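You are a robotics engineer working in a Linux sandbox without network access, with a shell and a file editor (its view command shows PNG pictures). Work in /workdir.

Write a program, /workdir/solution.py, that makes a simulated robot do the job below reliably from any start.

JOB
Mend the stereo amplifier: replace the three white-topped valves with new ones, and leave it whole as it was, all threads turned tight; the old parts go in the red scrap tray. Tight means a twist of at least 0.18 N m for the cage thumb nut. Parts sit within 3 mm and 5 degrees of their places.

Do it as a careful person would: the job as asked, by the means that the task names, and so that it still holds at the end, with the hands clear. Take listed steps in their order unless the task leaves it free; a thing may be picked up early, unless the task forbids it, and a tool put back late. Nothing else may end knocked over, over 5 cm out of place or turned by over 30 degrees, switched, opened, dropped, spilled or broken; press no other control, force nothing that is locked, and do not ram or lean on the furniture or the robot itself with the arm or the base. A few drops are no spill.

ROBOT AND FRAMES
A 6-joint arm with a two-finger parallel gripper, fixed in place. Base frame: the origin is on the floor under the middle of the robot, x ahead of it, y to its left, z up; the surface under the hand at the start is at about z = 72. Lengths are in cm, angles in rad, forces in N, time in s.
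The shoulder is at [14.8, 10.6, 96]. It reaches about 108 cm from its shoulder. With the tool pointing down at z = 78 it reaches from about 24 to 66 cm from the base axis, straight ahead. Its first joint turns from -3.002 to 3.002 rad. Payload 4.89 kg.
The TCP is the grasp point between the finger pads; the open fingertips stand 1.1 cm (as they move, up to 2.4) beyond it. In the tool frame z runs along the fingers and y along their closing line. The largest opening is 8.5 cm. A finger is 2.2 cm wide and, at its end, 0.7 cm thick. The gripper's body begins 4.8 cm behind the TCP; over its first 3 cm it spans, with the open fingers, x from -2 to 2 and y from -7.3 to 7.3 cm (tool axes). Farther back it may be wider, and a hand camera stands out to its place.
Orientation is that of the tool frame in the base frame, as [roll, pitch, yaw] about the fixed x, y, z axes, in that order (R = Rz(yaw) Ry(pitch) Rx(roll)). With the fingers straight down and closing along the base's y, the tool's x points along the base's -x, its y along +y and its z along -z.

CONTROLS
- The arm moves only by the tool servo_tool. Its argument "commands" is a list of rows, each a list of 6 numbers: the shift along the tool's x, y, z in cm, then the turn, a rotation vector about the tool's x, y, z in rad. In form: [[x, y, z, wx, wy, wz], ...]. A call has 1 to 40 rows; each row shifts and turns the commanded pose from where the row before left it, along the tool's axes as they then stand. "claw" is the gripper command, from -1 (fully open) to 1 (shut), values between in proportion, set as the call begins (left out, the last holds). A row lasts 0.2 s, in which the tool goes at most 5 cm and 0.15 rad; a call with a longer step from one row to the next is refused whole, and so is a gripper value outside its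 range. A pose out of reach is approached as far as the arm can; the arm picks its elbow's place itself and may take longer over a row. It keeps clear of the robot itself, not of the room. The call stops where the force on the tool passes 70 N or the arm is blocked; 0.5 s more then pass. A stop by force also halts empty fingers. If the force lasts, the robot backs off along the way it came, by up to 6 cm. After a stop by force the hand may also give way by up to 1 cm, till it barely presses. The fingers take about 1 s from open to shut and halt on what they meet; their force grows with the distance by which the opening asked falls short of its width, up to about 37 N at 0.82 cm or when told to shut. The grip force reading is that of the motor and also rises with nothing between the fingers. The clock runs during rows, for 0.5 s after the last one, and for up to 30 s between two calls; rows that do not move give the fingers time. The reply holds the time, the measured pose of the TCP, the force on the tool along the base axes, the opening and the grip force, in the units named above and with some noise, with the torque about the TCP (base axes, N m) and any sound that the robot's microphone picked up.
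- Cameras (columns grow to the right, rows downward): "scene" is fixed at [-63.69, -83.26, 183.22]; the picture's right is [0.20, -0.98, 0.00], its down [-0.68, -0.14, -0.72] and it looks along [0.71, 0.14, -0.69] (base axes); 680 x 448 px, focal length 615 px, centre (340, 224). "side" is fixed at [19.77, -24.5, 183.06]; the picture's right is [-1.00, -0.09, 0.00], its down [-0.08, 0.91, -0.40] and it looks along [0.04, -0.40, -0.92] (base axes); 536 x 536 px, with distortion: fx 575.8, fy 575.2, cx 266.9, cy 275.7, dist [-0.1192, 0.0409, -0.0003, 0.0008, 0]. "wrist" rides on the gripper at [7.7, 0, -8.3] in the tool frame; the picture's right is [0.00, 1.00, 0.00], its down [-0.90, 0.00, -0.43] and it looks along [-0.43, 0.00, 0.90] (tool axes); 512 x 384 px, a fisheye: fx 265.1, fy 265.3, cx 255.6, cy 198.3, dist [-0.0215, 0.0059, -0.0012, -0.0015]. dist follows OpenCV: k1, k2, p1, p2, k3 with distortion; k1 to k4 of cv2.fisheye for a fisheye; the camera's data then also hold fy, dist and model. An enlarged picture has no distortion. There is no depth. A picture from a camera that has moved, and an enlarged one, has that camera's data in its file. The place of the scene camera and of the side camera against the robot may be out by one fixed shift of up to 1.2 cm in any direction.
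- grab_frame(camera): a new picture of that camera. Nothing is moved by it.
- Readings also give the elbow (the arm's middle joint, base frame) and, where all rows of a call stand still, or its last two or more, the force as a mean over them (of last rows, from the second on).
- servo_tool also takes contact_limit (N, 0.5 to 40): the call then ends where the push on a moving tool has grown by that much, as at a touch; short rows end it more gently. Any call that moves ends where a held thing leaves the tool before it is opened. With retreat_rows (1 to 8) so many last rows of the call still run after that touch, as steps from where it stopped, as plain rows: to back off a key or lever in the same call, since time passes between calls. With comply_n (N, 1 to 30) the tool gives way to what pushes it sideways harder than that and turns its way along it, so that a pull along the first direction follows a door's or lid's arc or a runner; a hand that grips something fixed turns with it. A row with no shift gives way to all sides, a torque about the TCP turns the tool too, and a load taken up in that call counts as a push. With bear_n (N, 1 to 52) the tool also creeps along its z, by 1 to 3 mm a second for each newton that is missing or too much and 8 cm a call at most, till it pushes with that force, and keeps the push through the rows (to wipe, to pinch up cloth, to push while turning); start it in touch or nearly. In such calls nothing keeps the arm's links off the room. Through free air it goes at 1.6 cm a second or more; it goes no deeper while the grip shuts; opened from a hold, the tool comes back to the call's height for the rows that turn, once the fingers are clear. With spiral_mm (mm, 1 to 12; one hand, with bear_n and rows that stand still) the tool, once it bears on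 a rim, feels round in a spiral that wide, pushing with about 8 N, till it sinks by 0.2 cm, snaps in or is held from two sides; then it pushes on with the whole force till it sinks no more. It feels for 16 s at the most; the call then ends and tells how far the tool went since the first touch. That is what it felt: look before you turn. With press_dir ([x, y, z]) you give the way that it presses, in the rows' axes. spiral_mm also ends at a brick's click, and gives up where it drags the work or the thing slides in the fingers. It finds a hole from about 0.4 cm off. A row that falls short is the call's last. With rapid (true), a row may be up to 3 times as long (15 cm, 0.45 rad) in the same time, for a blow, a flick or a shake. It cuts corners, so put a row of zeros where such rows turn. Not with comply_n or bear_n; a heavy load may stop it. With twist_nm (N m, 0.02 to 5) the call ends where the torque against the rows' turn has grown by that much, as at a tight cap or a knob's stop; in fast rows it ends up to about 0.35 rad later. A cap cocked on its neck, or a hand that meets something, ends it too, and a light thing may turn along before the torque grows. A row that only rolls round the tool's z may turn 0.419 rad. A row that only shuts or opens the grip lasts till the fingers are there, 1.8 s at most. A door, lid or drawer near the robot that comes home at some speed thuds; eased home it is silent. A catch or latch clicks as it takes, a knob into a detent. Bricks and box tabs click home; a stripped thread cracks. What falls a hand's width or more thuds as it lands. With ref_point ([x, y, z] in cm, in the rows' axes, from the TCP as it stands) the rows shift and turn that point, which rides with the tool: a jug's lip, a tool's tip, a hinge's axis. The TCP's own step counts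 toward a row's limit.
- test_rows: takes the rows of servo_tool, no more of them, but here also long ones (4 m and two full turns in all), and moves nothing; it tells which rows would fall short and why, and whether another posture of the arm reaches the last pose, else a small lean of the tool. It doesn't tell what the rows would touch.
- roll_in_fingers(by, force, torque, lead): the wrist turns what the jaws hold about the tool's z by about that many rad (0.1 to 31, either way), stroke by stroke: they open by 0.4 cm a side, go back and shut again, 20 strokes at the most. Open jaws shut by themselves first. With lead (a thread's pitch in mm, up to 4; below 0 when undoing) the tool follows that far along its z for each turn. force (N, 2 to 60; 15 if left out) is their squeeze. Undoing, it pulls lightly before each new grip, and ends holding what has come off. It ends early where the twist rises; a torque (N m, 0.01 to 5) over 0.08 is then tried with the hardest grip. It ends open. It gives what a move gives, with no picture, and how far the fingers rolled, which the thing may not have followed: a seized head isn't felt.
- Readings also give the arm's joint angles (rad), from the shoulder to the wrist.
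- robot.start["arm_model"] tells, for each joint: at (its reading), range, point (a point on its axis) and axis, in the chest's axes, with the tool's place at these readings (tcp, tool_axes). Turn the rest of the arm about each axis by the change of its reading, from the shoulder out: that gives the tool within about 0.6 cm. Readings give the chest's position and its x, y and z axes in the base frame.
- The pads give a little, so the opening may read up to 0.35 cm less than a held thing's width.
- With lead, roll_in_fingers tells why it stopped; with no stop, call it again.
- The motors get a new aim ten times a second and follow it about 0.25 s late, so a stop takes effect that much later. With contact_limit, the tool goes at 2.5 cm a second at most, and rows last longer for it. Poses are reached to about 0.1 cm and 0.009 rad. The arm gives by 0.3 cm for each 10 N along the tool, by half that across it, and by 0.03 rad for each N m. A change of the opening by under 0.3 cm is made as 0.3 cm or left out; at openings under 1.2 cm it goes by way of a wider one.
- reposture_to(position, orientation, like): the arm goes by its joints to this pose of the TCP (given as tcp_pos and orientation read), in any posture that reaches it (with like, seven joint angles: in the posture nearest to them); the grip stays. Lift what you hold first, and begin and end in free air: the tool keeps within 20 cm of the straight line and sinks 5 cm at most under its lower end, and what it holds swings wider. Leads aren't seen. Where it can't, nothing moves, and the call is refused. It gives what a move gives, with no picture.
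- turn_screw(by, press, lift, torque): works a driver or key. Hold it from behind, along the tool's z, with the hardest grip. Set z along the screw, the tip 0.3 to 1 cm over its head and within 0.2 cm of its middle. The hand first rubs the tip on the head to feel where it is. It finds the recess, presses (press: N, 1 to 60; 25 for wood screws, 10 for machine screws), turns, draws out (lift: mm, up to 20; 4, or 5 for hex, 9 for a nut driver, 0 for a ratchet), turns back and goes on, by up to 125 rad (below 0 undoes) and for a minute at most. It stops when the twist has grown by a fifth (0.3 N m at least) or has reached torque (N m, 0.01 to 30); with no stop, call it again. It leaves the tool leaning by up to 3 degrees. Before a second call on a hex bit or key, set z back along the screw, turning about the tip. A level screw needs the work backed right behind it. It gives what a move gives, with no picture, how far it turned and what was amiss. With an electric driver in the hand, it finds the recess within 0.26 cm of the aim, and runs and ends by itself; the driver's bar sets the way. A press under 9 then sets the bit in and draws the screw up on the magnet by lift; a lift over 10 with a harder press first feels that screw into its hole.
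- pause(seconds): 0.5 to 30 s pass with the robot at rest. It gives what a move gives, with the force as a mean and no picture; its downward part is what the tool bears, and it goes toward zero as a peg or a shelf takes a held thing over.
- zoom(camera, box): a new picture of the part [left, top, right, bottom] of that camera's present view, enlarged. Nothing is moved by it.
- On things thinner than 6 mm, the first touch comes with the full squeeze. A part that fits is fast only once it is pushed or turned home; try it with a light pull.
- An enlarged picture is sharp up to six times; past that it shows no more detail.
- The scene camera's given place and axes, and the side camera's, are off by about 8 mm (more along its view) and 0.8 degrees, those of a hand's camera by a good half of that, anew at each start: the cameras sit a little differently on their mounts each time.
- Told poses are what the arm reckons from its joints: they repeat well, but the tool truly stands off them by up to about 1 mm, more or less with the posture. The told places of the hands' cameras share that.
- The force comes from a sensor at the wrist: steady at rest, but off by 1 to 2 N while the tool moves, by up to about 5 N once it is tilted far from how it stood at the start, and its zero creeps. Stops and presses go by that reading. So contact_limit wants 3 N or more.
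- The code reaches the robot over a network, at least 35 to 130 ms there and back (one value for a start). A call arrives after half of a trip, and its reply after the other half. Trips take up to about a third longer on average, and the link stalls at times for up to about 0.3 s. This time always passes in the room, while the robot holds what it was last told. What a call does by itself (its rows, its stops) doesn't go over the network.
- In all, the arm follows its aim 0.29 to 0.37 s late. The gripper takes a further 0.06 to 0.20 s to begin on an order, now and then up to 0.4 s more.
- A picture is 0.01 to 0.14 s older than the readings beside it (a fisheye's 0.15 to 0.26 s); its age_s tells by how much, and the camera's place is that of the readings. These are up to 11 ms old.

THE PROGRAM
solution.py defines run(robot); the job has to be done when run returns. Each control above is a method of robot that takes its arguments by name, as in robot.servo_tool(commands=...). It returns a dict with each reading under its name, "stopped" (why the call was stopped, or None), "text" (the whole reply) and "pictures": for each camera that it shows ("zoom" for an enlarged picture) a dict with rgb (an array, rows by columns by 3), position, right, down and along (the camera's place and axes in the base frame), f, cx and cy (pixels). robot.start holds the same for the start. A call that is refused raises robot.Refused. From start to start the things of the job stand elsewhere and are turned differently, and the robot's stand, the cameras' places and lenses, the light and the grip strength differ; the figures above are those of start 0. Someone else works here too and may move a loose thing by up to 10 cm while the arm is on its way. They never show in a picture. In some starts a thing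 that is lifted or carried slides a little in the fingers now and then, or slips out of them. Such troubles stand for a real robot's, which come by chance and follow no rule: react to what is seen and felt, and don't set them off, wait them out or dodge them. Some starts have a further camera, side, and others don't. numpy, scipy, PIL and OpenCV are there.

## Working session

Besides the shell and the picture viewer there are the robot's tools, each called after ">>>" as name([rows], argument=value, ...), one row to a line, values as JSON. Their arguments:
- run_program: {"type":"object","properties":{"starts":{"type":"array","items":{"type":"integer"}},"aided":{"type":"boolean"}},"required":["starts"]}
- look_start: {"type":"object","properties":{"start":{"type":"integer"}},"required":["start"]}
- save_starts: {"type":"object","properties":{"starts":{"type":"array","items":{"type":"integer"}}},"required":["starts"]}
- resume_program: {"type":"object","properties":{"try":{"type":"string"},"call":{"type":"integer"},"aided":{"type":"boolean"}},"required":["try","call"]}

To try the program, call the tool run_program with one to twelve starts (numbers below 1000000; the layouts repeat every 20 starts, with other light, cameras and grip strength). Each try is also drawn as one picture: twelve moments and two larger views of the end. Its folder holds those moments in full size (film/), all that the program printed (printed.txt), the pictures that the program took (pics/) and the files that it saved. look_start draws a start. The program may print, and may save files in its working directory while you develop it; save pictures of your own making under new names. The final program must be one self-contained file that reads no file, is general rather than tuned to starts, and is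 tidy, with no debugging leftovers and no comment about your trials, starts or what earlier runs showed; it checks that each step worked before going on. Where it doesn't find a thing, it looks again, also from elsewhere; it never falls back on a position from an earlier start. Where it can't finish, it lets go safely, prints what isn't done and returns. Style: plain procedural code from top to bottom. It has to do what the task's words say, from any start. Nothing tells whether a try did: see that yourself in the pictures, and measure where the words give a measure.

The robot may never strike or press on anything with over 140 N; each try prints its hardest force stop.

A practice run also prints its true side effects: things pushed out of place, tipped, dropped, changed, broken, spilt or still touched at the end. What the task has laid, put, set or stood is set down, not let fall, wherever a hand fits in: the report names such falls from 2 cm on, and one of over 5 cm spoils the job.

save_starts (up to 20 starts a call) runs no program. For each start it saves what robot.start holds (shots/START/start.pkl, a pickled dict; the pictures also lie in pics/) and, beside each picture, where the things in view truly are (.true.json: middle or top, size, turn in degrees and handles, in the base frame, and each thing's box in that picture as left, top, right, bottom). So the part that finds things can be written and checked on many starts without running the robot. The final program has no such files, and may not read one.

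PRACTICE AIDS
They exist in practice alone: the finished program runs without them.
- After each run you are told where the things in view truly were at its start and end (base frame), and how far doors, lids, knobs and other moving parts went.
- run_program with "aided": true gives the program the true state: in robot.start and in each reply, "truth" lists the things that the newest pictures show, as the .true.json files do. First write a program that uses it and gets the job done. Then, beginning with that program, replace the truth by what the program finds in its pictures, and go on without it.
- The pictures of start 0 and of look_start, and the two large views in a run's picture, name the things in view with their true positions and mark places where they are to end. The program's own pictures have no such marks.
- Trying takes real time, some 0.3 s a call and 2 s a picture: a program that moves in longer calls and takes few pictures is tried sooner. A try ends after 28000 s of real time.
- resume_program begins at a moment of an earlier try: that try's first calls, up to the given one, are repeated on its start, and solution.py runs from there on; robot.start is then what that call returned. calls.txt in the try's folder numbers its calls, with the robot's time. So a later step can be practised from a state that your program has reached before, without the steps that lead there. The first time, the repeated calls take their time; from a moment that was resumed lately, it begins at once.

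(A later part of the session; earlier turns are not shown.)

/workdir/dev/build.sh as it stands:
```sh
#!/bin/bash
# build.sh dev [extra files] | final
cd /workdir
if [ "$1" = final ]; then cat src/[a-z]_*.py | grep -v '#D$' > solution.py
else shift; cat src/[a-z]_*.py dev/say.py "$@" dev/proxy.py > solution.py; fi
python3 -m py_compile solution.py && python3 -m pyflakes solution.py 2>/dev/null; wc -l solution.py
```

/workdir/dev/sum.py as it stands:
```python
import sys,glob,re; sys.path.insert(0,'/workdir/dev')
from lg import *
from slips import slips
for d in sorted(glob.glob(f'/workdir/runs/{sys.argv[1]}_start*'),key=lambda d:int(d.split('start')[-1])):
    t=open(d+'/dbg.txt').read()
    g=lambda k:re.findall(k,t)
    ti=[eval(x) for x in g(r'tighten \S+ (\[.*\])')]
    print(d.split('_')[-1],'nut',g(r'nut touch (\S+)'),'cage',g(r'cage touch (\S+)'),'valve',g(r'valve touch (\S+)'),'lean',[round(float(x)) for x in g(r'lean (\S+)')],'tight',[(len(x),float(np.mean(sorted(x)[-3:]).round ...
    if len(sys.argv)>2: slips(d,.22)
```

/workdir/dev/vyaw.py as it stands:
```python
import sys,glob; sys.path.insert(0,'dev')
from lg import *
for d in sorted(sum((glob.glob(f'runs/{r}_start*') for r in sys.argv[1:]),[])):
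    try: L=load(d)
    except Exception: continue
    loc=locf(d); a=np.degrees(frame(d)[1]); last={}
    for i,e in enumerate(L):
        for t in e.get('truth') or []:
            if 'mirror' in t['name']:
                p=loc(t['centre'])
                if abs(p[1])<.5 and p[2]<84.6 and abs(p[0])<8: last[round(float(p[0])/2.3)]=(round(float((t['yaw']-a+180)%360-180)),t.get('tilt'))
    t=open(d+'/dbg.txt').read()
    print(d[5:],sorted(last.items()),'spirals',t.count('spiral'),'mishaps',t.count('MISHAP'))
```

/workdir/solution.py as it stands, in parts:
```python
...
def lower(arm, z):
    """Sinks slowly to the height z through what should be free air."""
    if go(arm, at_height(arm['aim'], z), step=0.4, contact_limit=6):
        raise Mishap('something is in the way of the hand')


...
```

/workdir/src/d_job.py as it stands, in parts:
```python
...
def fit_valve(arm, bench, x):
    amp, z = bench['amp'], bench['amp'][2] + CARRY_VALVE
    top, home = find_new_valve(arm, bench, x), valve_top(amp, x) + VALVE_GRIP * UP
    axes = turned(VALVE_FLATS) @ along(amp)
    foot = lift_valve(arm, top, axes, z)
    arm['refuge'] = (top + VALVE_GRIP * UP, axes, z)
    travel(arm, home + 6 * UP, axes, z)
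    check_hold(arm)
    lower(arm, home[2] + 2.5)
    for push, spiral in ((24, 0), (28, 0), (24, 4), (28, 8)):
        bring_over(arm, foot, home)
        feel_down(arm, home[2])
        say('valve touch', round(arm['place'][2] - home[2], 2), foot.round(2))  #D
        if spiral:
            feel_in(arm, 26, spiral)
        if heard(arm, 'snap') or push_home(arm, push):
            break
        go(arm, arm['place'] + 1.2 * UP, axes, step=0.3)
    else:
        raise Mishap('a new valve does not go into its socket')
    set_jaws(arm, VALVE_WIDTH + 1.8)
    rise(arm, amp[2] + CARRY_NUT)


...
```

>>> run_program(starts=[60,61,63,64,66,69,70,73,75,77,78,79], aided=true)

```text
start 60: the program ran to its end; ended at 974 s after 512 calls; force stops 0; side effects: none; picture: runs/026_start60/film.png
truly, at the start (base frame, cm): valve cage middle [22.6, -60.8, 86.4], turned -135.0 degrees; mirror-topped valve middle [55.2, -44.5, 79.6], turned -135.0 degrees; mirror-topped valve middle [51.3, -48.4, 79.6], turned -135.0 degrees; mirror-topped valve middle [21.0, -62.4, 84.4], turned -135.0 degrees; mirror-topped valve middle [47.4, -52.3, 79.6], turned -135.0 degrees; cage thumb nut middle [30.3, -53.2, 90.6], turned -135.0 degrees; cage thumb nut middle [15.0, -68.4, 90.6], turned -135.0 degrees; white-topped valve middle [27.5, -55.9, 84.4], turned -135.0 degrees; white-topped valve middle [24.3, -59.2, 84.4], turned -135.0 degrees; white-topped valve middle [17.8, -65.7, 84.4], turned -135.0 degrees; scrap top [9.6, -90.2, 75.2], turned -135.0 degrees; stereo amplifier middle [25.1, -63.3, 83.1], turned -135.0 degrees; beige repair board middle [24.8, -62.9, 74.0], turned -135.0 degrees
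truly, at the end (base frame, cm): valve cage middle [22.6, -60.8, 86.4], turned -135.0 degrees; mirror-topped valve middle [27.5, -55.9, 84.3], turned -135.0 degrees; mirror-topped valve middle [24.3, -59.2, 84.4], turned -135.0 degrees; mirror-topped valve middle [21.0, -62.4, 84.4], turned -135.0 degrees; mirror-topped valve middle [17.7, -65.7, 84.3], turned -135.0 degrees; cage thumb nut middle [30.3, -53.2, 90.6], turned -155.0 degrees; cage thumb nut middle [15.0, -68.4, 90.6], turned -133.0 degrees; white-topped valve middle [5.9, -94.2, 76.8], turned 44.0 degrees; white-topped valve middle [9.8, -90.4, 76.8], turned -134.0 degrees; white-topped valve middle [12.7, -86.9, 76.8], turned 45.0 degrees; scrap top [9.6, -90.2, 75.2], turned -135.0 degrees; stereo amplifier middle [25.1, -63.3, 83.1], turned -135.0 degrees; beige repair board middle [24.8, -62.9, 74.0], turned -135.0 degrees; red scrap tray middle [9.6, -90.2, 76.5], turned -135.0 degrees; leaflet middle [48.1, -82.7, 85.3], turned -137.0 degrees
truly, parts that move: badge press plunger slides from 0 (shut) to 31 (open) mm: -0 at the start, -0 to -0 on the way, -0 at the end; badge die slide slides from 0 (shut) to 100 (open) mm: 0 at the start, 0 to 0 on the way, 0 at the end
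A thumb nut is tightened to 0.26 N m.
A thumb nut is tightened to 0.23 N m.
The three valves are replaced and the amplifier is closed.

start 61: the program ran to its end; ended at 1002 s after 524 calls; force stops 0; side effects: none; picture: runs/026_start61/film.png
truly, at the start (base frame, cm): valve cage middle [29.7, -46.7, 86.4], turned -135.0 degrees; mirror-topped valve middle [62.2, -30.4, 79.6], turned -135.0 degrees; mirror-topped valve middle [58.3, -34.3, 79.6], turned -135.0 degrees; mirror-topped valve middle [28.1, -48.3, 84.4], turned -135.0 degrees; mirror-topped valve middle [54.5, -38.2, 79.6], turned -135.0 degrees; cage thumb nut middle [37.3, -39.0, 90.6], turned -135.0 degrees; cage thumb nut middle [22.1, -54.3, 90.6], turned -135.0 degrees; white-topped valve middle [34.6, -41.8, 84.4], turned -135.0 degrees; white-topped valve middle [31.3, -45.0, 84.4], turned -135.0 degrees; white-topped valve middle [24.8, -51.5, 84.4], turned -135.0 degrees; scrap top [16.6, -76.0, 75.2], turned -135.0 degrees; stereo amplifier middle [32.2, -49.1, 83.1], turned -135.0 degrees
truly, at the end (base frame, cm): valve cage middle [29.7, -46.7, 86.4], turned -135.0 degrees; mirror-topped valve middle [34.6, -41.8, 84.4], turned -135.0 degrees; mirror-topped valve middle [31.3, -45.1, 84.4], turned -135.0 degrees; mirror-topped valve middle [28.1, -48.3, 84.4], turned -135.0 degrees; mirror-topped valve middle [24.8, -51.6, 84.3], turned -135.0 degrees; cage thumb nut middle [37.4, -39.0, 90.6], turned -172.0 degrees; cage thumb nut middle [22.1, -54.3, 90.6], turned -152.0 degrees; white-topped valve middle [13.7, -80.1, 76.8], turned 46.0 degrees; white-topped valve middle [16.1, -76.8, 76.8], turned 45.0 degrees; white-topped valve middle [19.9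, -72.8, 76.8], turned 45.0 degrees; scrap top [16.6, -76.0, 75.2], turned -135.0 degrees; stereo amplifier middle [32.2, -49.1, 83.1], turned -135.0 degrees; beige repair board middle [31.8, -48.8, 74.0], turned -135.0 degrees; red scrap tray middle [16.6, -76.0, 76.5], turned -135.0 degrees; leaflet middle [52.6, -74.0, 85.3], turned -132.0 degrees
truly, parts that move: badge press plunger slides from 0 (shut) to 31 (open) mm: -0 at the start, -0 to -0 on the way, -0 at the end; badge die slide slides from 0 (shut) to 100 (open) mm: 0 at the start, 0 to 0 on the way, 0 at the end; tester test button slides from 0 (shut) to 3 (open) mm: -0 at the start, -0 to -0 on the way, -0 at the end
A thumb nut is tightened to 0.25 N m.
A thumb nut is tightened to 0.32 N m.
The three valves are replaced and the amplifier is closed.

start 63: the program ran to its end; ended at 1088 s after 542 calls; force stops 0; side effects: none; picture: runs/026_start63/film.png
truly, at the start (base frame, cm): valve cage middle [26.2, -57.3, 86.4], turned -135.0 degrees; mirror-topped valve middle [58.7, -41.0, 79.6], turned -135.0 degrees; mirror-topped valve middle [54.8, -44.9, 79.6], turned -135.0 degrees; mirror-topped valve middle [24.5, -58.9, 84.4], turned -135.0 degrees; mirror-topped valve middle [50.9, -48.8, 79.6], turned -135.0 degrees; cage thumb nut middle [33.8, -49.6, 90.6], turned -135.0 degrees; cage thumb nut middle [18.5, -64.9, 90.6], turned -135.0 degrees; white-topped valve middle [31.1, -52.4, 84.4], turned -135.0 degrees; white-topped valve middle [27.8, -55.6, 84.4], turned -135.0 degrees; white-topped valve middle [21.3, -62.2, 84.4], turned -135.0 degrees; scrap top [13.1, -86.6, 75.2], turned -135.0 degrees; stereo amplifier middle [28.6, -59.7, 83.1],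 turned -135.0 degrees; beige repair board middle [28.3, -59.4, 74.0], turned -135.0 degrees
truly, at the end (base frame, cm): valve cage middle [26.2, -57.2, 86.4], turned -135.0 degrees; mirror-topped valve middle [31.1, -52.4, 84.4], turned -135.0 degrees; mirror-topped valve middle [27.8, -55.7, 84.4], turned -135.0 degrees; mirror-topped valve middle [24.5, -58.9, 84.4], turned -135.0 degrees; mirror-topped valve middle [21.3, -62.2, 84.4], turned -135.0 degrees; cage thumb nut middle [33.8, -49.6, 90.6], turned -169.0 degrees; cage thumb nut middle [18.5, -64.9, 90.6], turned -146.0 degrees; white-topped valve middle [9.6, -90.8, 76.8], turned 46.0 degrees; white-topped valve middle [12.3, -87.6, 76.8], turned 45.0 degrees; white-topped valve middle [16.1, -83.3, 76.8], turned 46.0 degrees; scrap top [13.1, -86.6, 75.2], turned -135.0 degrees; stereo amplifier middle [28.6, -59.8, 83.1], turned -135.0 degrees; beige repair board middle [28.3, -59.4, 74.0], turned -135.0 degrees; red scrap tray middle [13.1, -86.6, 76.5], turned -135.0 degrees; leaflet middle [47.1, -83.4, 85.3], turned -143.0 degrees
truly, parts that move: badge press plunger slides from 0 (shut) to 31 (open) mm: -0 at the start, -0 to -0 on the way, -0 at the end; badge die slide slides from 0 (shut) to 100 (open) mm: 0 at the start, 0 to 0 on the way, 0 at the end
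Setback in fit_cage: the cage has moved.
A thumb nut is tightened to 0.24 N m.
A thumb nut is tightened to 0.35 N m.
The three valves are replaced and the amplifier is closed.

start 64: the program ran to its end; ended at 1023 s after 512 calls; force stops 0; side effects: none; picture: runs/026_start64/film.png
truly, at the start (base frame, cm): valve cage middle [33.2, -57.3, 86.4], turned -135.0 degrees; mirror-topped valve middle [65.8, -41.0, 79.6], turned -135.0 degrees; mirror-topped valve middle [61.9, -44.9, 79.6], turned -135.0 degrees; mirror-topped valve middle [31.6, -58.9, 84.4], turned -135.0 degrees; mirror-topped valve middle [58.0, -48.8, 79.6], turned -135.0 degrees; cage thumb nut middle [40.9, -49.6, 90.6], turned -135.0 degrees; cage thumb nut middle [25.6, -64.9, 90.6], turned -135.0 degrees; white-topped valve middle [38.1, -52.4, 84.4], turned -135.0 degrees; white-topped valve middle [34.9, -55.6, 84.4], turned -135.0 degrees; white-topped valve middle [28.4, -62.1, 84.4], turned -135.0 degrees; scrap top [20.2, -86.6, 75.2], turned -135.0 degrees
truly, at the end (base frame, cm): valve cage middle [33.3, -57.3, 86.4], turned -135.0 degrees; mirror-topped valve middle [38.1, -52.4, 84.3], turned -135.0 degrees; mirror-topped valve middle [34.8, -55.6, 84.3], turned -135.0 degrees; mirror-topped valve middle [31.6, -58.9, 84.4], turned -135.0 degrees; mirror-topped valve middle [28.3, -62.1, 84.3], turned -135.0 degrees; cage thumb nut middle [40.8, -49.6, 90.6], turned -166.0 degrees; cage thumb nut middle [25.6, -64.9, 90.6], turned -145.0 degrees; white-topped valve middle [17.3, -90.0, 76.8], turned -134.0 degrees; white-topped valve middle [19.8, -87.2, 76.8], turned 45.0 degrees; white-topped valve middle [23.3, -82.9, 76.8], turned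 -134.0 degrees; scrap top [20.2, -86.6, 75.2], turned -135.0 degrees; stereo amplifier middle [35.7, -59.7, 83.1], turned -135.0 degrees; beige repair board middle [35.4, -59.4, 74.0], turned -135.0 degrees; red scrap tray middle [20.2, -86.6, 76.5], turned -135.0 degrees; leaflet middle [58.2, -79.7, 85.3], turned -142.0 degrees
truly, parts that move: badge press plunger slides from 0 (shut) to 31 (open) mm: -0 at the start, -0 to -0 on the way, -0 at the end; badge die slide slides from 0 (shut) to 100 (open) mm: 0 at the start, 0 to 0 on the way, 0 at the end
A thumb nut is tightened to 0.23 N m.
A thumb nut is tightened to 0.24 N m.
The three valves are replaced and the amplifier is closed.

start 66: the program ran to its end; ended at 1011 s after 509 calls; force stops 0; side effects: none; picture: runs/026_start66/film.png
truly, at the start (base frame, cm): valve cage middle [22.6, -46.7, 86.4], turned -135.0 degrees; mirror-topped valve middle [55.2, -30.4, 79.6], turned -135.0 degrees; mirror-topped valve middle [51.3, -34.3, 79.6], turned -135.0 degrees; mirror-topped valve middle [21.0, -48.3, 84.4], turned -135.0 degrees; mirror-topped valve middle [47.4, -38.2, 79.6], turned -135.0 degrees; cage thumb nut middle [30.3, -39.0, 90.6], turned -135.0 degrees; cage thumb nut middle [15.0, -54.3, 90.6], turned -135.0 degrees; white-topped valve middle [27.5, -41.8, 84.4], turned -135.0 degrees; white-topped valve middle [24.3, -45.0, 84.4], turned -135.0 degrees; white-topped valve middle [17.8, -51.5, 84.4], turned -135.0 degrees; scrap top [9.6, -76.0, 75.2], turned -135.0 degrees; stereo amplifier middle [25.1, -49.1, 83.1], turned -135.0 degrees; beige repair board middle [24.8, -48.8, 74.0], turned -135.0 degrees
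truly, at the end (base frame, cm): valve cage middle [22.6, -46.7, 86.4], turned -135.0 degrees; mirror-topped valve middle [27.5, -41.8, 84.3], turned -135.0 degrees; mirror-topped valve middle [24.3, -45.0, 84.4], turned -135.0 degrees; mirror-topped valve middle [21.0, -48.3, 84.4], turned -135.0 degrees; mirror-topped valve middle [17.8, -51.6, 84.4], turned -135.0 degrees; cage thumb nut middle [30.3, -39.0, 90.6], turned -160.0 degrees; cage thumb nut middle [15.0, -54.3, 90.6], turned -141.0 degrees; white-topped valve middle [5.7, -80.4, 76.8], turned 46.0 degrees; white-topped valve middle [9.4, -76.4, 76.8], turned 46.0 degrees; white-topped valve middle [12.6, -72.9, 76.8], turned 45.0 degrees; scrap top [9.6, -76.0, 75.2], turned -135.0 degrees; stereo amplifier middle [25.1, -49.1, 83.1], turned -135.0 degrees; beige repair board middle [24.8, -48.8, 74.0], turned -135.0 degrees; red scrap tray middle [9.6, -76.0, 76.5], turned -135.0 degrees; leaflet middle [47.4, -70.8, 85.3], turned -138.0 degrees
truly, parts that move: badge press plunger slides from 0 (shut) to 31 (open) mm: -0 at the start, -0 to -0 on the way, -0 at the end; badge die slide slides from 0 (shut) to 100 (open) mm: 0 at the start, 0 to 0 on the way, 0 at the end
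A thumb nut is tightened to 0.23 N m.
A thumb nut is tightened to 0.23 N m.
The three valves are replaced and the amplifier is closed.

start 69: the program ran to its end; ended at 987 s after 527 calls; force stops 0; side effects: none; picture: runs/026_start69/film.png
truly, at the start (base frame, cm): valve cage middle [36.8, -60.8, 86.4], turned -135.0 degrees; mirror-topped valve middle [69.3, -44.5, 79.6], turned -135.0 degrees; mirror-topped valve middle [65.4, -48.4, 79.6], turned -135.0 degrees; mirror-topped valve middle [35.2, -62.4, 84.4], turned -135.0 degrees; mirror-topped valve middle [61.5, -52.3, 79.6], turned -135.0 degrees; cage thumb nut middle [44.4, -53.2, 90.6], turned -135.0 degrees; cage thumb nut middle [29.1, -68.4, 90.6], turned -135.0 degrees; white-topped valve middle [41.7, -55.9, 84.4], turned -135.0 degrees; white-topped valve middle [38.4, -59.2, 84.4], turned -135.0 degrees; white-topped valve middle [31.9, -65.7, 84.4], turned -135.0 degrees; scrap top [23.7, -90.2, 75.2], turned -135.0 degrees
truly, at the end (base frame, cm): valve cage middle [36.8, -60.8, 86.4], turned -135.0 degrees; mirror-topped valve middle [41.7, -55.9, 84.4], turned -135.0 degrees; mirror-topped valve middle [38.4, -59.2, 84.3], turned -135.0 degrees; mirror-topped valve middle [35.2, -62.4, 84.4], turned -135.0 degrees; mirror-topped valve middle [31.9, -65.7, 84.3], turned -135.0 degrees; cage thumb nut middle [44.4, -53.2, 90.6], turned -178.0 degrees; cage thumb nut middle [29.2, -68.4, 90.6], turned -169.0 degrees; white-topped valve middle [19.9, -94.4, 76.8], turned 46.0 degrees; white-topped valve middle [23.5, -90.3, 76.8], turned 45.0 degrees; white-topped valve middle [27.0, -86.8, 76.8], turned 45.0 degrees; scrap top [23.7, -90.2, 75.2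], turned -135.0 degrees; stereo amplifier middle [39.3, -63.3, 83.1], turned -135.0 degrees; beige repair board middle [38.9, -62.9, 74.0], turned -135.0 degrees; red scrap tray middle [23.7, -90.2, 76.5], turned -135.0 degrees; leaflet middle [57.9, -83.6, 85.3], turned -133.0 degrees
truly, parts that move: badge press plunger slides from 0 (shut) to 31 (open) mm: -0 at the start, -0 to -0 on the way, -0 at the end; badge die slide slides from 0 (shut) to 100 (open) mm: 0 at the start, 0 to 0 on the way, 0 at the end
Setback in fit_nut: a nut has moved.
A thumb nut is tightened to 0.26 N m.
A thumb nut is tightened to 0.25 N m.
The three valves are replaced and the amplifier is closed.

start 70: the program ran to its end; ended at 1045 s after 528 calls; force stops 0; side effects: none; picture: runs/026_start70/film.png
truly, at the start (base frame, cm): valve cage middle [29.7, -60.8, 86.4], turned -135.0 degrees; mirror-topped valve middle [62.2, -44.5, 79.6], turned -135.0 degrees; mirror-topped valve middle [58.3, -48.4, 79.6], turned -135.0 degrees; mirror-topped valve middle [28.1, -62.4, 84.4], turned -135.0 degrees; mirror-topped valve middle [54.5, -52.3, 79.6], turned -135.0 degrees; cage thumb nut middle [37.3, -53.2, 90.6], turned -135.0 degrees; cage thumb nut middle [22.1, -68.4, 90.6], turned -135.0 degrees; white-topped valve middle [34.6, -55.9, 84.4], turned -135.0 degrees; white-topped valve middle [31.3, -59.2, 84.4], turned -135.0 degrees; white-topped valve middle [24.8, -65.7, 84.4], turned -135.0 degrees; scrap top [16.6, -90.2, 75.2], turned -135.0 degrees
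truly, at the end (base frame, cm): valve cage middle [29.8, -60.8, 86.4], turned -135.0 degrees; mirror-topped valve middle [34.6, -55.9, 84.3], turned -135.0 degrees; mirror-topped valve middle [31.4, -59.2, 84.3], turned -135.0 degrees; mirror-topped valve middle [28.1, -62.4, 84.4], turned -135.0 degrees; mirror-topped valve middle [24.8, -65.7, 84.3], turned -135.0 degrees; cage thumb nut middle [37.4, -53.2, 90.6], turned -171.0 degrees; cage thumb nut middle [22.1, -68.4, 90.6], turned -145.0 degrees; white-topped valve middle [13.3, -94.3, 76.8], turned 46.0 degrees; white-topped valve middle [17.1, -89.8, 76.8], turned -133.0 degrees; white-topped valve middle [20.1, -86.8, 76.8], turned -133.0 degrees; scrap top [16.6, -90.2, 75.2], turned -135.0 degrees; stereo amplifier middle [32.2, -63.3, 83.1], turned -135.0 degrees; beige repair board middle [31.8, -62.9, 74.0], turned -135.0 degrees; red scrap tray middle [16.6, -90.2, 76.5], turned -135.0 degrees; leaflet middle [52.5, -84.5, 85.3], turned -131.0 degrees
truly, parts that move: badge press plunger slides from 0 (shut) to 31 (open) mm: -0 at the start, -0 to -0 on the way, -0 at the end; badge die slide slides from 0 (shut) to 100 (open) mm: 0 at the start, 0 to 0 on the way, 0 at the end
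A thumb nut is tightened to 0.31 N m.
A thumb nut is tightened to 0.27 N m.
The three valves are replaced and the amplifier is closed.

start 73: the program ran to its end; ended at 1060 s after 521 calls; force stops 0; side effects: none; picture: runs/026_start73/film.png
truly, at the start (base frame, cm): valve cage middle [19.1, -57.3, 86.4], turned -135.0 degrees; mirror-topped valve middle [51.6, -41.0, 79.6], turned -135.0 degrees; mirror-topped valve middle [47.7, -44.9, 79.6], turned -135.0 degrees; mirror-topped valve middle [17.5, -58.9, 84.4], turned -135.0 degrees; mirror-topped valve middle [43.9, -48.8, 79.6], turned -135.0 degrees; cage thumb nut middle [26.7, -49.6, 90.6], turned -135.0 degrees; cage thumb nut middle [11.5, -64.9, 90.6], turned -135.0 degrees; white-topped valve middle [24.0, -52.4, 84.4], turned -135.0 degrees; white-topped valve middle [20.7, -55.6, 84.4], turned -135.0 degrees; white-topped valve middle [14.2, -62.2, 84.4], turned -135.0 degrees; scrap top [6.0, -86.6, 75.2], turned -135.0 degrees; stereo amplifier middle [21.6, -59.7, 83.1], turned -135.0 degrees; beige repair board middle [21.2, -59.4, 74.0], turned -135.0 degrees
truly, at the end (base frame, cm): valve cage middle [18.9, -57.3, 86.4], turned -136.0 degrees; mirror-topped valve middle [24.0, -52.4, 84.4], turned -135.0 degrees; mirror-topped valve middle [20.8, -55.7, 84.4], turned -135.0 degrees; mirror-topped valve middle [17.5, -58.9, 84.4], turned -135.0 degrees; mirror-topped valve middle [14.3, -62.2, 84.4], turned -135.0 degrees; cage thumb nut middle [26.8, -49.6, 90.6], turned -157.0 degrees; cage thumb nut middle [11.5, -64.9, 90.6], turned -142.0 degrees; white-topped valve middle [2.6, -90.9, 76.8], turned 46.0 degrees; white-topped valve middle [6.2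, -86.6, 76.8], turned 44.0 degrees; white-topped valve middle [9.4, -83.2, 76.8], turned 46.0 degrees; scrap top [6.0, -86.6, 75.2], turned -135.0 degrees; stereo amplifier middle [21.6, -59.7, 83.1], turned -135.0 degrees; beige repair board middle [21.2, -59.4, 74.0], turned -135.0 degrees; red scrap tray middle [6.0, -86.6, 76.5], turned -135.0 degrees; leaflet middle [40.2, -84.1, 85.3], turned -143.0 degrees
truly, parts that move: badge press plunger slides from 0 (shut) to 31 (open) mm: -0 at the start, -0 to -0 on the way, -0 at the end; badge die slide slides from 0 (shut) to 100 (open) mm: 0 at the start, 0 to 0 on the way, 0 at the end
A thumb nut is tightened to 0.23 N m.
A thumb nut is tightened to 0.30 N m.
The three valves are replaced and the amplifier is closed.

start 75: the program ran to its end; ended at 1033 s after 519 calls; force stops 0; side effects: none; picture: runs/026_start75/film.png
truly, at the start (base frame, cm): valve cage middle [60.8, 29.7, 86.4], turned -45.0 degrees; mirror-topped valve middle [44.5, 62.2, 79.6], turned -45.0 degrees; mirror-topped valve middle [48.4, 58.3, 79.6], turned -45.0 degrees; mirror-topped valve middle [62.4, 28.1, 84.4], turned -45.0 degrees; mirror-topped valve middle [52.3, 54.4, 79.6], turned -45.0 degrees; cage thumb nut middle [53.2, 37.3, 90.6], turned -45.0 degrees; cage thumb nut middle [68.4, 22.1, 90.6], turned -45.0 degrees; white-topped valve middle [55.9, 34.6, 84.4], turned -45.0 degrees; white-topped valve middle [59.2, 31.3, 84.4], turned -45.0 degrees; white-topped valve middle [65.7, 24.8, 84.4], turned -45.0 degrees; scrap top [90.2, 16.6, 75.2], turned -45.0 degrees
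truly, at the end (base frame, cm): valve cage middle [60.7, 29.6, 86.4], turned -45.0 degrees; mirror-topped valve middle [55.9, 34.6, 84.4], turned -45.0 degrees; mirror-topped valve middle [59.2, 31.3, 84.3], turned -45.0 degrees; mirror-topped valve middle [62.4, 28.1, 84.4], turned -45.0 degrees; mirror-topped valve middle [65.7, 24.8, 84.3], turned -45.0 degrees; cage thumb nut middle [53.2, 37.3, 90.6], turned -87.0 degrees; cage thumb nut middle [68.5, 22.0, 90.6], turned -69.0 degrees; white-topped valve middle [93.9, 13.7, 76.8], turned -44.0 degrees; white-topped valve middle [90.3, 16.3, 76.8], turned 135.0 degrees; white-topped valve middle [87.0, 19.8, 76.8], turned -44.0 degrees; scrap top [90.2, 16.6, 75.2], turned -45.0 degrees; stereo amplifier middle [63.3, 32.2, 83.1], turned -45.0 degrees; beige repair board middle [62.9, 31.8, 74.0], turned -45.0 degrees; red scrap tray middle [90.2, 16.6, 76.5], turned -45.0 degrees; leaflet middle [81.0, 54.3, 85.3], turned -43.0 degrees
truly, parts that move: badge press plunger slides from 0 (shut) to 31 (open) mm: -0 at the start, -0 to -0 on the way, -0 at the end; badge die slide slides from 0 (shut) to 100 (open) mm: 0 at the start, 0 to 0 on the way, 0 at the end
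A thumb nut is tightened to 0.31 N m.
A thumb nut is tightened to 0.28 N m.
The three valves are replaced and the amplifier is closed.

start 77: the program ran to its end; ended at 1030 s after 554 calls; force stops 0; side effects: none; picture: runs/026_start77/film.png
truly, at the start (base frame, cm): valve cage middle [15.6, -53.7, 86.4], turned -135.0 degrees; mirror-topped valve middle [48.1, -37.5, 79.6], turned -135.0 degrees; mirror-topped valve middle [44.2, -41.4, 79.6], turned -135.0 degrees; mirror-topped valve middle [13.9, -55.4, 84.4], turned -135.0 degrees; mirror-topped valve middle [40.3, -45.3, 79.6], turned -135.0 degrees; cage thumb nut middle [23.2, -46.1, 90.6], turned -135.0 degrees; cage thumb nut middle [7.9, -61.4, 90.6], turned -135.0 degrees; white-topped valve middle [20.4, -48.9, 84.4], turned -135.0 degrees; white-topped valve middle [17.2, -52.1, 84.4], turned -135.0 degrees; white-topped valve middle [10.7, -58.6, 84.4], turned -135.0 degrees; scrap top [2.5, -83.1, 75.2], turned -135.0 degrees; teal band t-shirt middle [62.2, -1.3, 75.1], its own corners (two of the hem, then the upper outer ends) [[57.6, -6.2, 72.2], [61.4, -1.7, 72.1], [71.5, -5.8, 72.1], [53.1, 0.1, 72.1]], the middle of its top edge [70.0, 5.2, 72.2], 21% lying open; blue jack lead middle [74.6, -18.1, 72.4]; blue lead plug middle [61.3, -26.4, 72.7], turned 137.0 degrees
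truly, at the end (base frame, cm): valve cage middle [15.5, -53.6, 86.4], turned -136.0 degrees; mirror-topped valve middle [20.4, -48.9, 84.3], turned -135.0 degrees; mirror-topped valve middle [17.2, -52.1, 84.4], turned -135.0 degrees; mirror-topped valve middle [13.9, -55.4, 84.4], turned -135.0 degrees; mirror-topped valve middle [10.7, -58.6, 84.3], turned -135.0 degrees; cage thumb nut middle [23.2, -46.1, 90.6], turned -138.0 degrees; cage thumb nut middle [7.9, -61.4, 90.6], turned -115.0 degrees; white-topped valve middle [0.0, -86.3, 76.8], turned -131.0 degrees; white-topped valve middle [2.5, -83.2, 76.8], turned -133.0 degrees; white-topped valve middle [5.9, -79.8, 76.8], turned -134.0 degrees; scrap top [2.5, -83.1, 75.2], turned -135.0 degrees; stereo amplifier middle [18.0, -56.2, 83.1], turned -135.0 degrees; beige repair board middle [17.7, -55.9, 74.0], turned -135.0 degrees; red scrap tray middle [2.5, -83.1, 76.5], turned -135.0 degrees
truly, parts that move: badge press plunger slides from 0 (shut) to 31 (open) mm: -0 at the start, -0 to -0 on the way, -0 at the end; badge die slide slides from 0 (shut) to 100 (open) mm: 0 at the start, 0 to 0 on the way, 0 at the end
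A thumb nut is tightened to 0.37 N m.
A thumb nut is tightened to 0.34 N m.
The three valves are replaced and the amplifier is closed.

start 78: the program ran to its end; ended at 983 s after 516 calls; force stops 0; side effects: none; picture: runs/026_start78/film.png
truly, at the start (base frame, cm): valve cage middle [26.2, -43.1, 86.4], turned -135.0 degrees; mirror-topped valve middle [58.7, -26.9, 79.6], turned -135.0 degrees; mirror-topped valve middle [54.8, -30.7, 79.6], turned -135.0 degrees; mirror-topped valve middle [24.5, -44.8, 84.4], turned -135.0 degrees; mirror-topped valve middle [50.9, -34.6, 79.6], turned -135.0 degrees; cage thumb nut middle [33.8, -35.5, 90.6], turned -135.0 degrees; cage thumb nut middle [18.5, -50.8, 90.6], turned -135.0 degrees; white-topped valve middle [31.0, -38.2, 84.4], turned -135.0 degrees; white-topped valve middle [27.8, -41.5, 84.4], turned -135.0 degrees; white-topped valve middle [21.3, -48.0, 84.4], turned -135.0 degrees; scrap top [13.1, -72.5, 75.2], turned -135.0 degrees; stereo amplifier middle [28.6, -45.6, 83.1], turned -135.0 degrees
truly, at the end (base frame, cm): valve cage middle [26.1, -43.0, 86.4], turned -136.0 degrees; mirror-topped valve middle [31.0, -38.3, 84.4], turned -135.0 degrees; mirror-topped valve middle [27.8, -41.5, 84.3], turned -135.0 degrees; mirror-topped valve middle [24.5, -44.8, 84.4], turned -135.0 degrees; mirror-topped valve middle [21.3, -48.0, 84.3], turned -135.0 degrees; cage thumb nut middle [33.8, -35.5, 90.6], turned -169.0 degrees; cage thumb nut middle [18.5, -50.8, 90.6], turned -140.0 degrees; white-topped valve middle [10.5, -75.6, 76.8], turned -133.0 degrees; white-topped valve middle [13.0, -72.5, 76.8], turned 46.0 degrees; white-topped valve middle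 [16.2, -69.0, 76.8], turned -134.0 degrees; scrap top [13.1, -72.5, 75.2], turned -135.0 degrees; stereo amplifier middle [28.6, -45.6, 83.1], turned -135.0 degrees; beige repair board middle [28.3, -45.3, 74.0], turned -135.0 degrees; red scrap tray middle [13.1, -72.5, 76.5], turned -135.0 degrees; leaflet middle [48.4, -69.2, 85.3], turned -132.0 degrees
truly, parts that move: badge press plunger slides from 0 (shut) to 31 (open) mm: -0 at the start, -0 to -0 on the way, -0 at the end; badge die slide slides from 0 (shut) to 100 (open) mm: 0 at the start, 0 to 0 on the way, 0 at the end
A thumb nut is tightened to 0.30 N m.
A thumb nut is tightened to 0.28 N m.
The three valves are replaced and the amplifier is closed.

start 79: the program ran to its end; ended at 1031 s after 513 calls; force stops 0; side effects: none; picture: runs/026_start79/film.png
truly, at the start (base frame, cm): valve cage middle [26.2, -64.3, 86.4], turned -135.0 degrees; mirror-topped valve middle [58.7, -48.1, 79.6], turned -135.0 degrees; mirror-topped valve middle [54.8, -52.0, 79.6], turned -135.0 degrees; mirror-topped valve middle [24.5, -66.0, 84.4], turned -135.0 degrees; mirror-topped valve middle [50.9, -55.9, 79.6], turned -135.0 degrees; cage thumb nut middle [33.8, -56.7, 90.6], turned -135.0 degrees; cage thumb nut middle [18.5, -72.0, 90.6], turned -135.0 degrees; white-topped valve middle [31.1, -59.5, 84.4], turned -135.0 degrees; white-topped valve middle [27.8, -62.7, 84.4], turned -135.0 degrees; white-topped valve middle [21.3, -69.2, 84.4], turned -135.0 degrees; scrap top [13.1, -93.7, 75.2], turned -135.0 degrees
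truly, at the end (base frame, cm): valve cage middle [26.2, -64.3, 86.4], turned -135.0 degrees; mirror-topped valve middle [31.1, -59.5, 84.4], turned -135.0 degrees; mirror-topped valve middle [27.8, -62.7, 84.4], turned -135.0 degrees; mirror-topped valve middle [24.6, -66.0, 84.4], turned -135.0 degrees; mirror-topped valve middle [21.3, -69.2, 84.4], turned -135.0 degrees; cage thumb nut middle [33.8, -56.7, 90.6], turned -163.0 degrees; cage thumb nut middle [18.6, -72.0, 90.6], turned -144.0 degrees; white-topped valve middle [9.4, -98.2, 76.8], turned 46.0 degrees; white-topped valve middle [13.1, -93.6, 76.8], turned 46.0 degrees; white-topped valve middle [16.3, -90.1, 76.8], turned -133.0 degrees; scrap top [13.1, -93.7, 75.2], turned -135.0 degrees; stereo amplifier middle [28.7, -66.8, 83.1], turned -135.0 degrees; beige repair board middle [28.3, -66.5, 74.0], turned -135.0 degrees; red scrap tray middle [13.1, -93.7, 76.5], turned -135.0 degrees; leaflet middle [51.5, -87.1, 85.3], turned -126.0 degrees
truly, parts that move: badge press plunger slides from 0 (shut) to 31 (open) mm: -0 at the start, -0 to -0 on the way, -0 at the end; badge die slide slides from 0 (shut) to 100 (open) mm: 0 at the start, 0 to 0 on the way, 0 at the end
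A thumb nut is tightened to 0.29 N m.
A thumb nut is tightened to 0.28 N m.
The three valves are replaced and the amplifier is closed.
```

```bash
cd /workdir && dev/build.sh final; python3 dev/vyaw.py 026; python3 dev/tight2.py 026; python3 dev/sum.py 026 1 | cut -c1-200; grep -h 'tighten' runs/026_start{60,64,66,73,77}/dbg.txt | cut -c1-200
```

```text
1218 solution.py
026_start60 [(-3, (0, 0)), (-1, (0, 0)), (1, (0, 0)), (3, (0, 0))] spirals 2 mishaps 0
026_start61 [(-3, (0, 0)), (-1, (0, 0)), (1, (0, 0)), (3, (0, 0))] spirals 2 mishaps 0
026_start63 [(-3, (0, 0)), (-1, (0, 0)), (1, (0, 0)), (3, (0, 0))] spirals 2 mishaps 1
026_start64 [(-3, (0, 0)), (-1, (0, 0)), (1, (0, 0)), (3, (0, 0))] spirals 2 mishaps 0
026_start66 [(-3, (0, 0)), (-1, (0, 0)), (1, (0, 0)), (3, (0, 0))] spirals 2 mishaps 0
026_start69 [(-3, (0, 0)), (-1, (0, 0)), (1, (0, 0)), (3, (0, 0))] spirals 2 mishaps 1
026_start70 [(-3, (0, 0)), (-1, (0, 0)), (1, (0, 0)), (3, (0, 0))] spirals 2 mishaps 0
026_start73 [(-3, (0, 0)), (-1, (0, 0)), (1, (0, 0)), (3, (0, 0))] spirals 2 mishaps 0
026_start75 [(-3, (0, 0)), (-1, (0, 0)), (1, (0, 0)), (3, (0, 0))] spirals 2 mishaps 0
026_start77 [(-3, (0, 0)), (-1, (0, 0)), (1, (0, 0)), (3, (0, 0))] spirals 2 mishaps 0
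026_start78 [(-3, (0, 0)), (-1, (0, 0)), (1, (0, 0)), (3, (0, 0))] spirals 2 mishaps 0
026_start79 [(-3, (0, 0)), (-1, (0, 0)), (1, (0, 0)), (3, (0, 0))] spirals 2 mishaps 0
start60 -1 grip 40.3 turn in tighten 19 n 7 est final 0.33 top3 0.29 max 0.31
start60 1 grip 40.4 turn in tighten 19 n 6 est final 0.26 top3 0.23 max 0.27
start61 -1 grip 44.3 turn in tighten 26 n 9 est final 0.34 top3 0.27 max 0.28
start61 1 grip 44.4 turn in tighten 12 n 3 est final 0.27 top3 0.35 max 0.39
start63 -1 grip 41.3 turn in tighten 17 n 5 est final 0.31 top3 0.27 max 0.28
start63 1 grip 41.3 turn in tighten 9 n 3 est final 0.35 top3 0.32 max 0.33
start64 -1 grip 32.5 turn in tighten 17 n 6 est final 0.30 top3 0.26 max 0.28
start64 1 grip 32.2 turn in tighten 15 n 5 est final 0.25 top3 0.21 max 0.25
start66 -1 grip 33.4 turn in tighten 6 n 2 est final 0.24 top3 0.25 max 0.30
start66 1 no moving steps
start69 -1 no moving steps
start69 1 no moving steps
start70 -1 grip 41.3 turn in tighten 26 n 11 est final 0.37 top3 0.34 max 0.39
start70 1 grip 41.7 turn in tighten 6 n 1 est final 0.34 top3 0.30 max 0.35
start73 -1 grip 29.4 turn in tighten 32 n 12 est final 0.34 top3 0.26 max 0.28
start73 1 no moving steps
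start75 -1 no moving steps
start75 1 no moving steps
start77 -1 grip 36.3 turn in tighten 10 n 4 est final 0.37 top3 0.34 max 0.41
start77 1 grip 36.5 turn in tighten 17 n 4 est final 0.38 top3 0.33 max 0.35
start78 -1 grip 32.1 turn in tighten 5 n 1 est final 0.42 top3 0.33 max 0.39
start78 1 grip 32.4 turn in tighten 7 n 2 est final 0.29 top3 0.28 max 0.29
start79 -1 grip 34.4 turn in tighten 27 n 9 est final 0.32 top3 0.26 max 0.31
start79 1 no moving steps
slope 0.009721398373245663 sd 0.03765831570328258
start60 nut ['0.77', '0.03'] cage ['-0.02'] valve ['0.87', '0.59', '0.65'] lean [57, 57, 57] tight [(12, 0.26), (14, 0.23)] minring 0.36
start60 253 488.2 mirror-topped valve [-0.01  0.01  2.5 ] -> [ 0.03 -0.05  2.74] tilt 0 yaw -135.0 ['fit_valve:1189', 'persist:1216'] -0.4 3.01
start60 368 708.9 cage thumb nut [-0.11 -0.08  1.78] -> [-0.12  0.05  2.53] tilt 2 yaw -137.0 ['fit_nut:930', 'persist:1216'] -0.7 2.8
start61 nut ['-0.05', '-0.02'] cage ['0.05'] valve ['0.81', '0.82', '0.67'] lean [57, 57, 57] tight [(20, 0.25), (18, 0.32)] minring 0.25
start61 411 810.8 cage thumb nut [-0.1   0.08  1.78] -> [ 0.15 -0.05  1.74] tilt 0 yaw -146.0 ['fit_nut:935', 'persist:1216'] 0.2 2.74
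start63 nut ['-0.01', '0.05'] cage ['-0.03'] valve ['0.6', '0.65', '0.64'] lean [57, 57, 57] tight [(17, 0.24), (13, 0.35)] minring 0.0
start63 436 896.2 cage thumb nut [-0.11 -0.01  1.74] -> [0.11 0.02 1.7 ] tilt 0 yaw -153.0 ['fit_nut:935', 'persist:1216'] 1.0 2.68
start64 nut ['-0.02', '0.03'] cage ['0.05'] valve ['0.66', '0.71', '0.83'] lean [57, 57, 57] tight [(14, 0.23), (11, 0.24)] minring 0.26
start66 nut ['-0.04', '0.01'] cage ['0.01'] valve ['0.72', '0.56', '0.82'] lean [57, 57, 57] tight [(9, 0.23), (13, 0.23)] minring 0.26
start69 nut ['-0.01', '0.15'] cage ['0.0'] valve ['0.63', '1.12', '1.34'] lean [57, 57, 57] tight [(9, 0.26), (10, 0.25)] minring 0.26
start69 148 286.4 valve cage [-0.08 -0.02  6.13] -> [-0.01 -0.02  8.13] tilt 0 yaw -135.0 ['remove_cage:997', 'persist:1216'] -3.0 1.4
start69 149 289.1 valve cage [-0.01 -0.02  8.13] -> [-0.06 -0.05  8.45] tilt 0 yaw -135.0 ['remove_cage:998', 'persist:1216'] -2.3 1.4
start69 283 539.4 mirror-topped valve [-0.06 -0.02  2.52] -> [-0.04 -0.06  2.99] tilt 0 yaw -135.0 ['fit_valve:1189', 'persist:1216'] -1.0 3.01
start69 307 581.6 mirror-topped valve [-0.03 -0.06  2.54] -> [-0.04 -0.04  3.19] tilt 1 yaw -135.0 ['fit_valve:1187', 'persist:1216'] -1.1 3.01
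start70 nut ['-0.01', '0.59'] cage ['0.52'] valve ['0.71', '0.75', '0.68'] lean [57, 57, 57] tight [(18, 0.31), (16, 0.27)] minring 0.25
start70 346 695.0 valve cage [-0.02 -0.03  6.27] -> [ 0.06 -0.05  6.75] tilt 0 yaw -135.0 ['fit_cage:1016', 'persist:1216'] -2.3 1.4
start73 nut ['-0.01', '-0.02'] cage ['0.05'] valve ['0.67', '0.72', '0.78'] lean [57, 57, 57] tight [(23, 0.23), (11, 0.3)] minring 0.27
start75 nut ['0.02', '0.0'] cage ['0.06'] valve ['0.65', '0.81', '0.73'] lean [57, 57, 57] tight [(11, 0.31), (13, 0.28)] minring 0.26
start77 nut ['0.69', '0.87'] cage ['-0.11'] valve ['1.5', '0.66', '0.76'] lean [57, 57, 57] tight [(9, 0.37), (10, 0.22), (12, 0.34)] minring 0.22
start77 282 511.2 mirror-topped valve [-0.04 -0.02  2.5 ] -> [-0.03 -0.03  3.45] tilt 1 yaw -135.0 ['fit_valve:1187', 'persist:1216'] -1.0 3.0
start78 nut ['-0.04', '0.02'] cage ['-0.01'] valve ['0.65', '0.64', '0.64'] lean [57, 57, 57] tight [(10, 0.3), (13, 0.28)] minring 0.36
start79 nut ['-0.02', '-0.02'] cage ['0.06'] valve ['0.68', '0.71', '0.72'] lean [57, 57, 57] tight [(13, 0.29), (9, 0.28)] minring 0.24
[428] tighten 0.03 [0.1, 0.18, 0.18, 0.28, 0.2, 0.16, 0.19, 0.24, 0.26, 0.14, 0.0, 0.13]
[510] tighten 0.0 [0.09, 0.01, 0.18, 0.14, 0.16, 0.23, 0.12, 0.12, 0.1, 0.04, 0.06, 0.09, 0.2, 0.27]
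[431] tighten 0.03 [0.04, 0.15, 0.16, 0.18, 0.21, 0.16, 0.09, 0.1, 0.09, 0.07, 0.13, 0.18, 0.23, 0.25]
[510] tighten -0.03 [0.15, 0.16, 0.19, 0.23, 0.11, 0.14, 0.1, 0.2, 0.18, 0.28, 0.2]
[425] tighten 0.02 [0.19, -0.01, 0.06, 0.08, -0.01, 0.03, 0.28, 0.2, 0.21]
[507] tighten 0.03 [0.13, -0.01, -0.05, 0.05, 0.23, 0.23, 0.19, 0.23, 0.15, 0.06, 0.1, 0.1, 0.11]
[439] tighten 0.03 [0.0, 0.0, 0.0, 0.0, 0.11, 0.15, 0.05, 0.07, 0.08, 0.18, 0.18, 0.18, 0.16, 0.14, 0.21, 0.23, 0.2, 0.17, 0.25, 0.15, 0.15, 0.09, 0.14]
[519] tighten -0.03 [0.12, 0.06, 0.2, 0.26, 0.33, 0.27, 0.19, 0.26, 0.31, 0.19, 0.16]
[456] tighten -0.03 [0.18, 0.13, 0.08, 0.21, 0.29, 0.31, 0.31, 0.44, 0.37]
[535] tighten 0.03 [0.16, 0.2, 0.24, 0.22, 0.2, 0.17, 0.15, 0.12, 0.15, 0.06]
[552] tighten -0.01 [0.13, 0.04, 0.17, 0.29, 0.32, 0.36, 0.23, 0.34, 0.21, 0.18, 0.15, 0.15]
```

```bash
cd /workdir && python3 - <<'EOF'
s=open('src/d_job.py').read()
a="    lower(arm, home[2] + 2.5)\n    for push"
assert s.count(a)==1
open('src/d_job.py','w').write(s.replace(a,"    lower(arm, home[2] + 3.5)\n    for push"))
EOF
dev/build.sh final && cp solution.py dev/solution_run027.py; grep -n '#\|print(\|open(\|pickle\|DBG\|say(\|truth\|sleep\|imwrite' solution.py | grep -v '# -----' | cut -c1-170; awk 'length>120' solution.py | wc -l
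```

```text
1218 solution.py
14:BENCH_Z = 72 + 2.8  # top of the repair board, until it has been felt
16:# The amplifier and its parts; heights are above the board.
25:LEDGES = (0, -2.8, DECK, 11.2, DECK + CAGE_PLATE)  # where a dropped nut may come to rest
26:THREAD, RISE = 12 * np.pi, 0.1 / (2 * np.pi)  # the turn that takes a nut off, and its rise for each radian
28:VALVE_FLATS = np.pi / 12  # a valve is twelve-sided, and two of its flats face this far from the amplifier's y
29:WHITE_TOP = 4.2  # the least area that the top of a lying valve shows from above
31:# The hand. Heights of the tool are above the board, or above the top of the part that it grips.
35:# The fingers, the body and the camera as balls: x, y, z in the tool frame, and radius.
40:# Shapes as boxes: x from, x to, y from, y to, z from, z to, colour.
56:# Round features as circles: radius, and height above the point that is sought.
893:            print(f'A thumb nut is tightened to {twist:.2f} N m.')
1187:            print(f'Setback in {step.__name__}: {mishap}.')
1212:        print('The three valves are replaced and the amplifier is closed.')
1214:        print(f'Stopped because {mishap}. Not done: {", ".join(to_do)}.')
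1218:            print(f'The hand could not be taken clear: {mishap}.')
0
```

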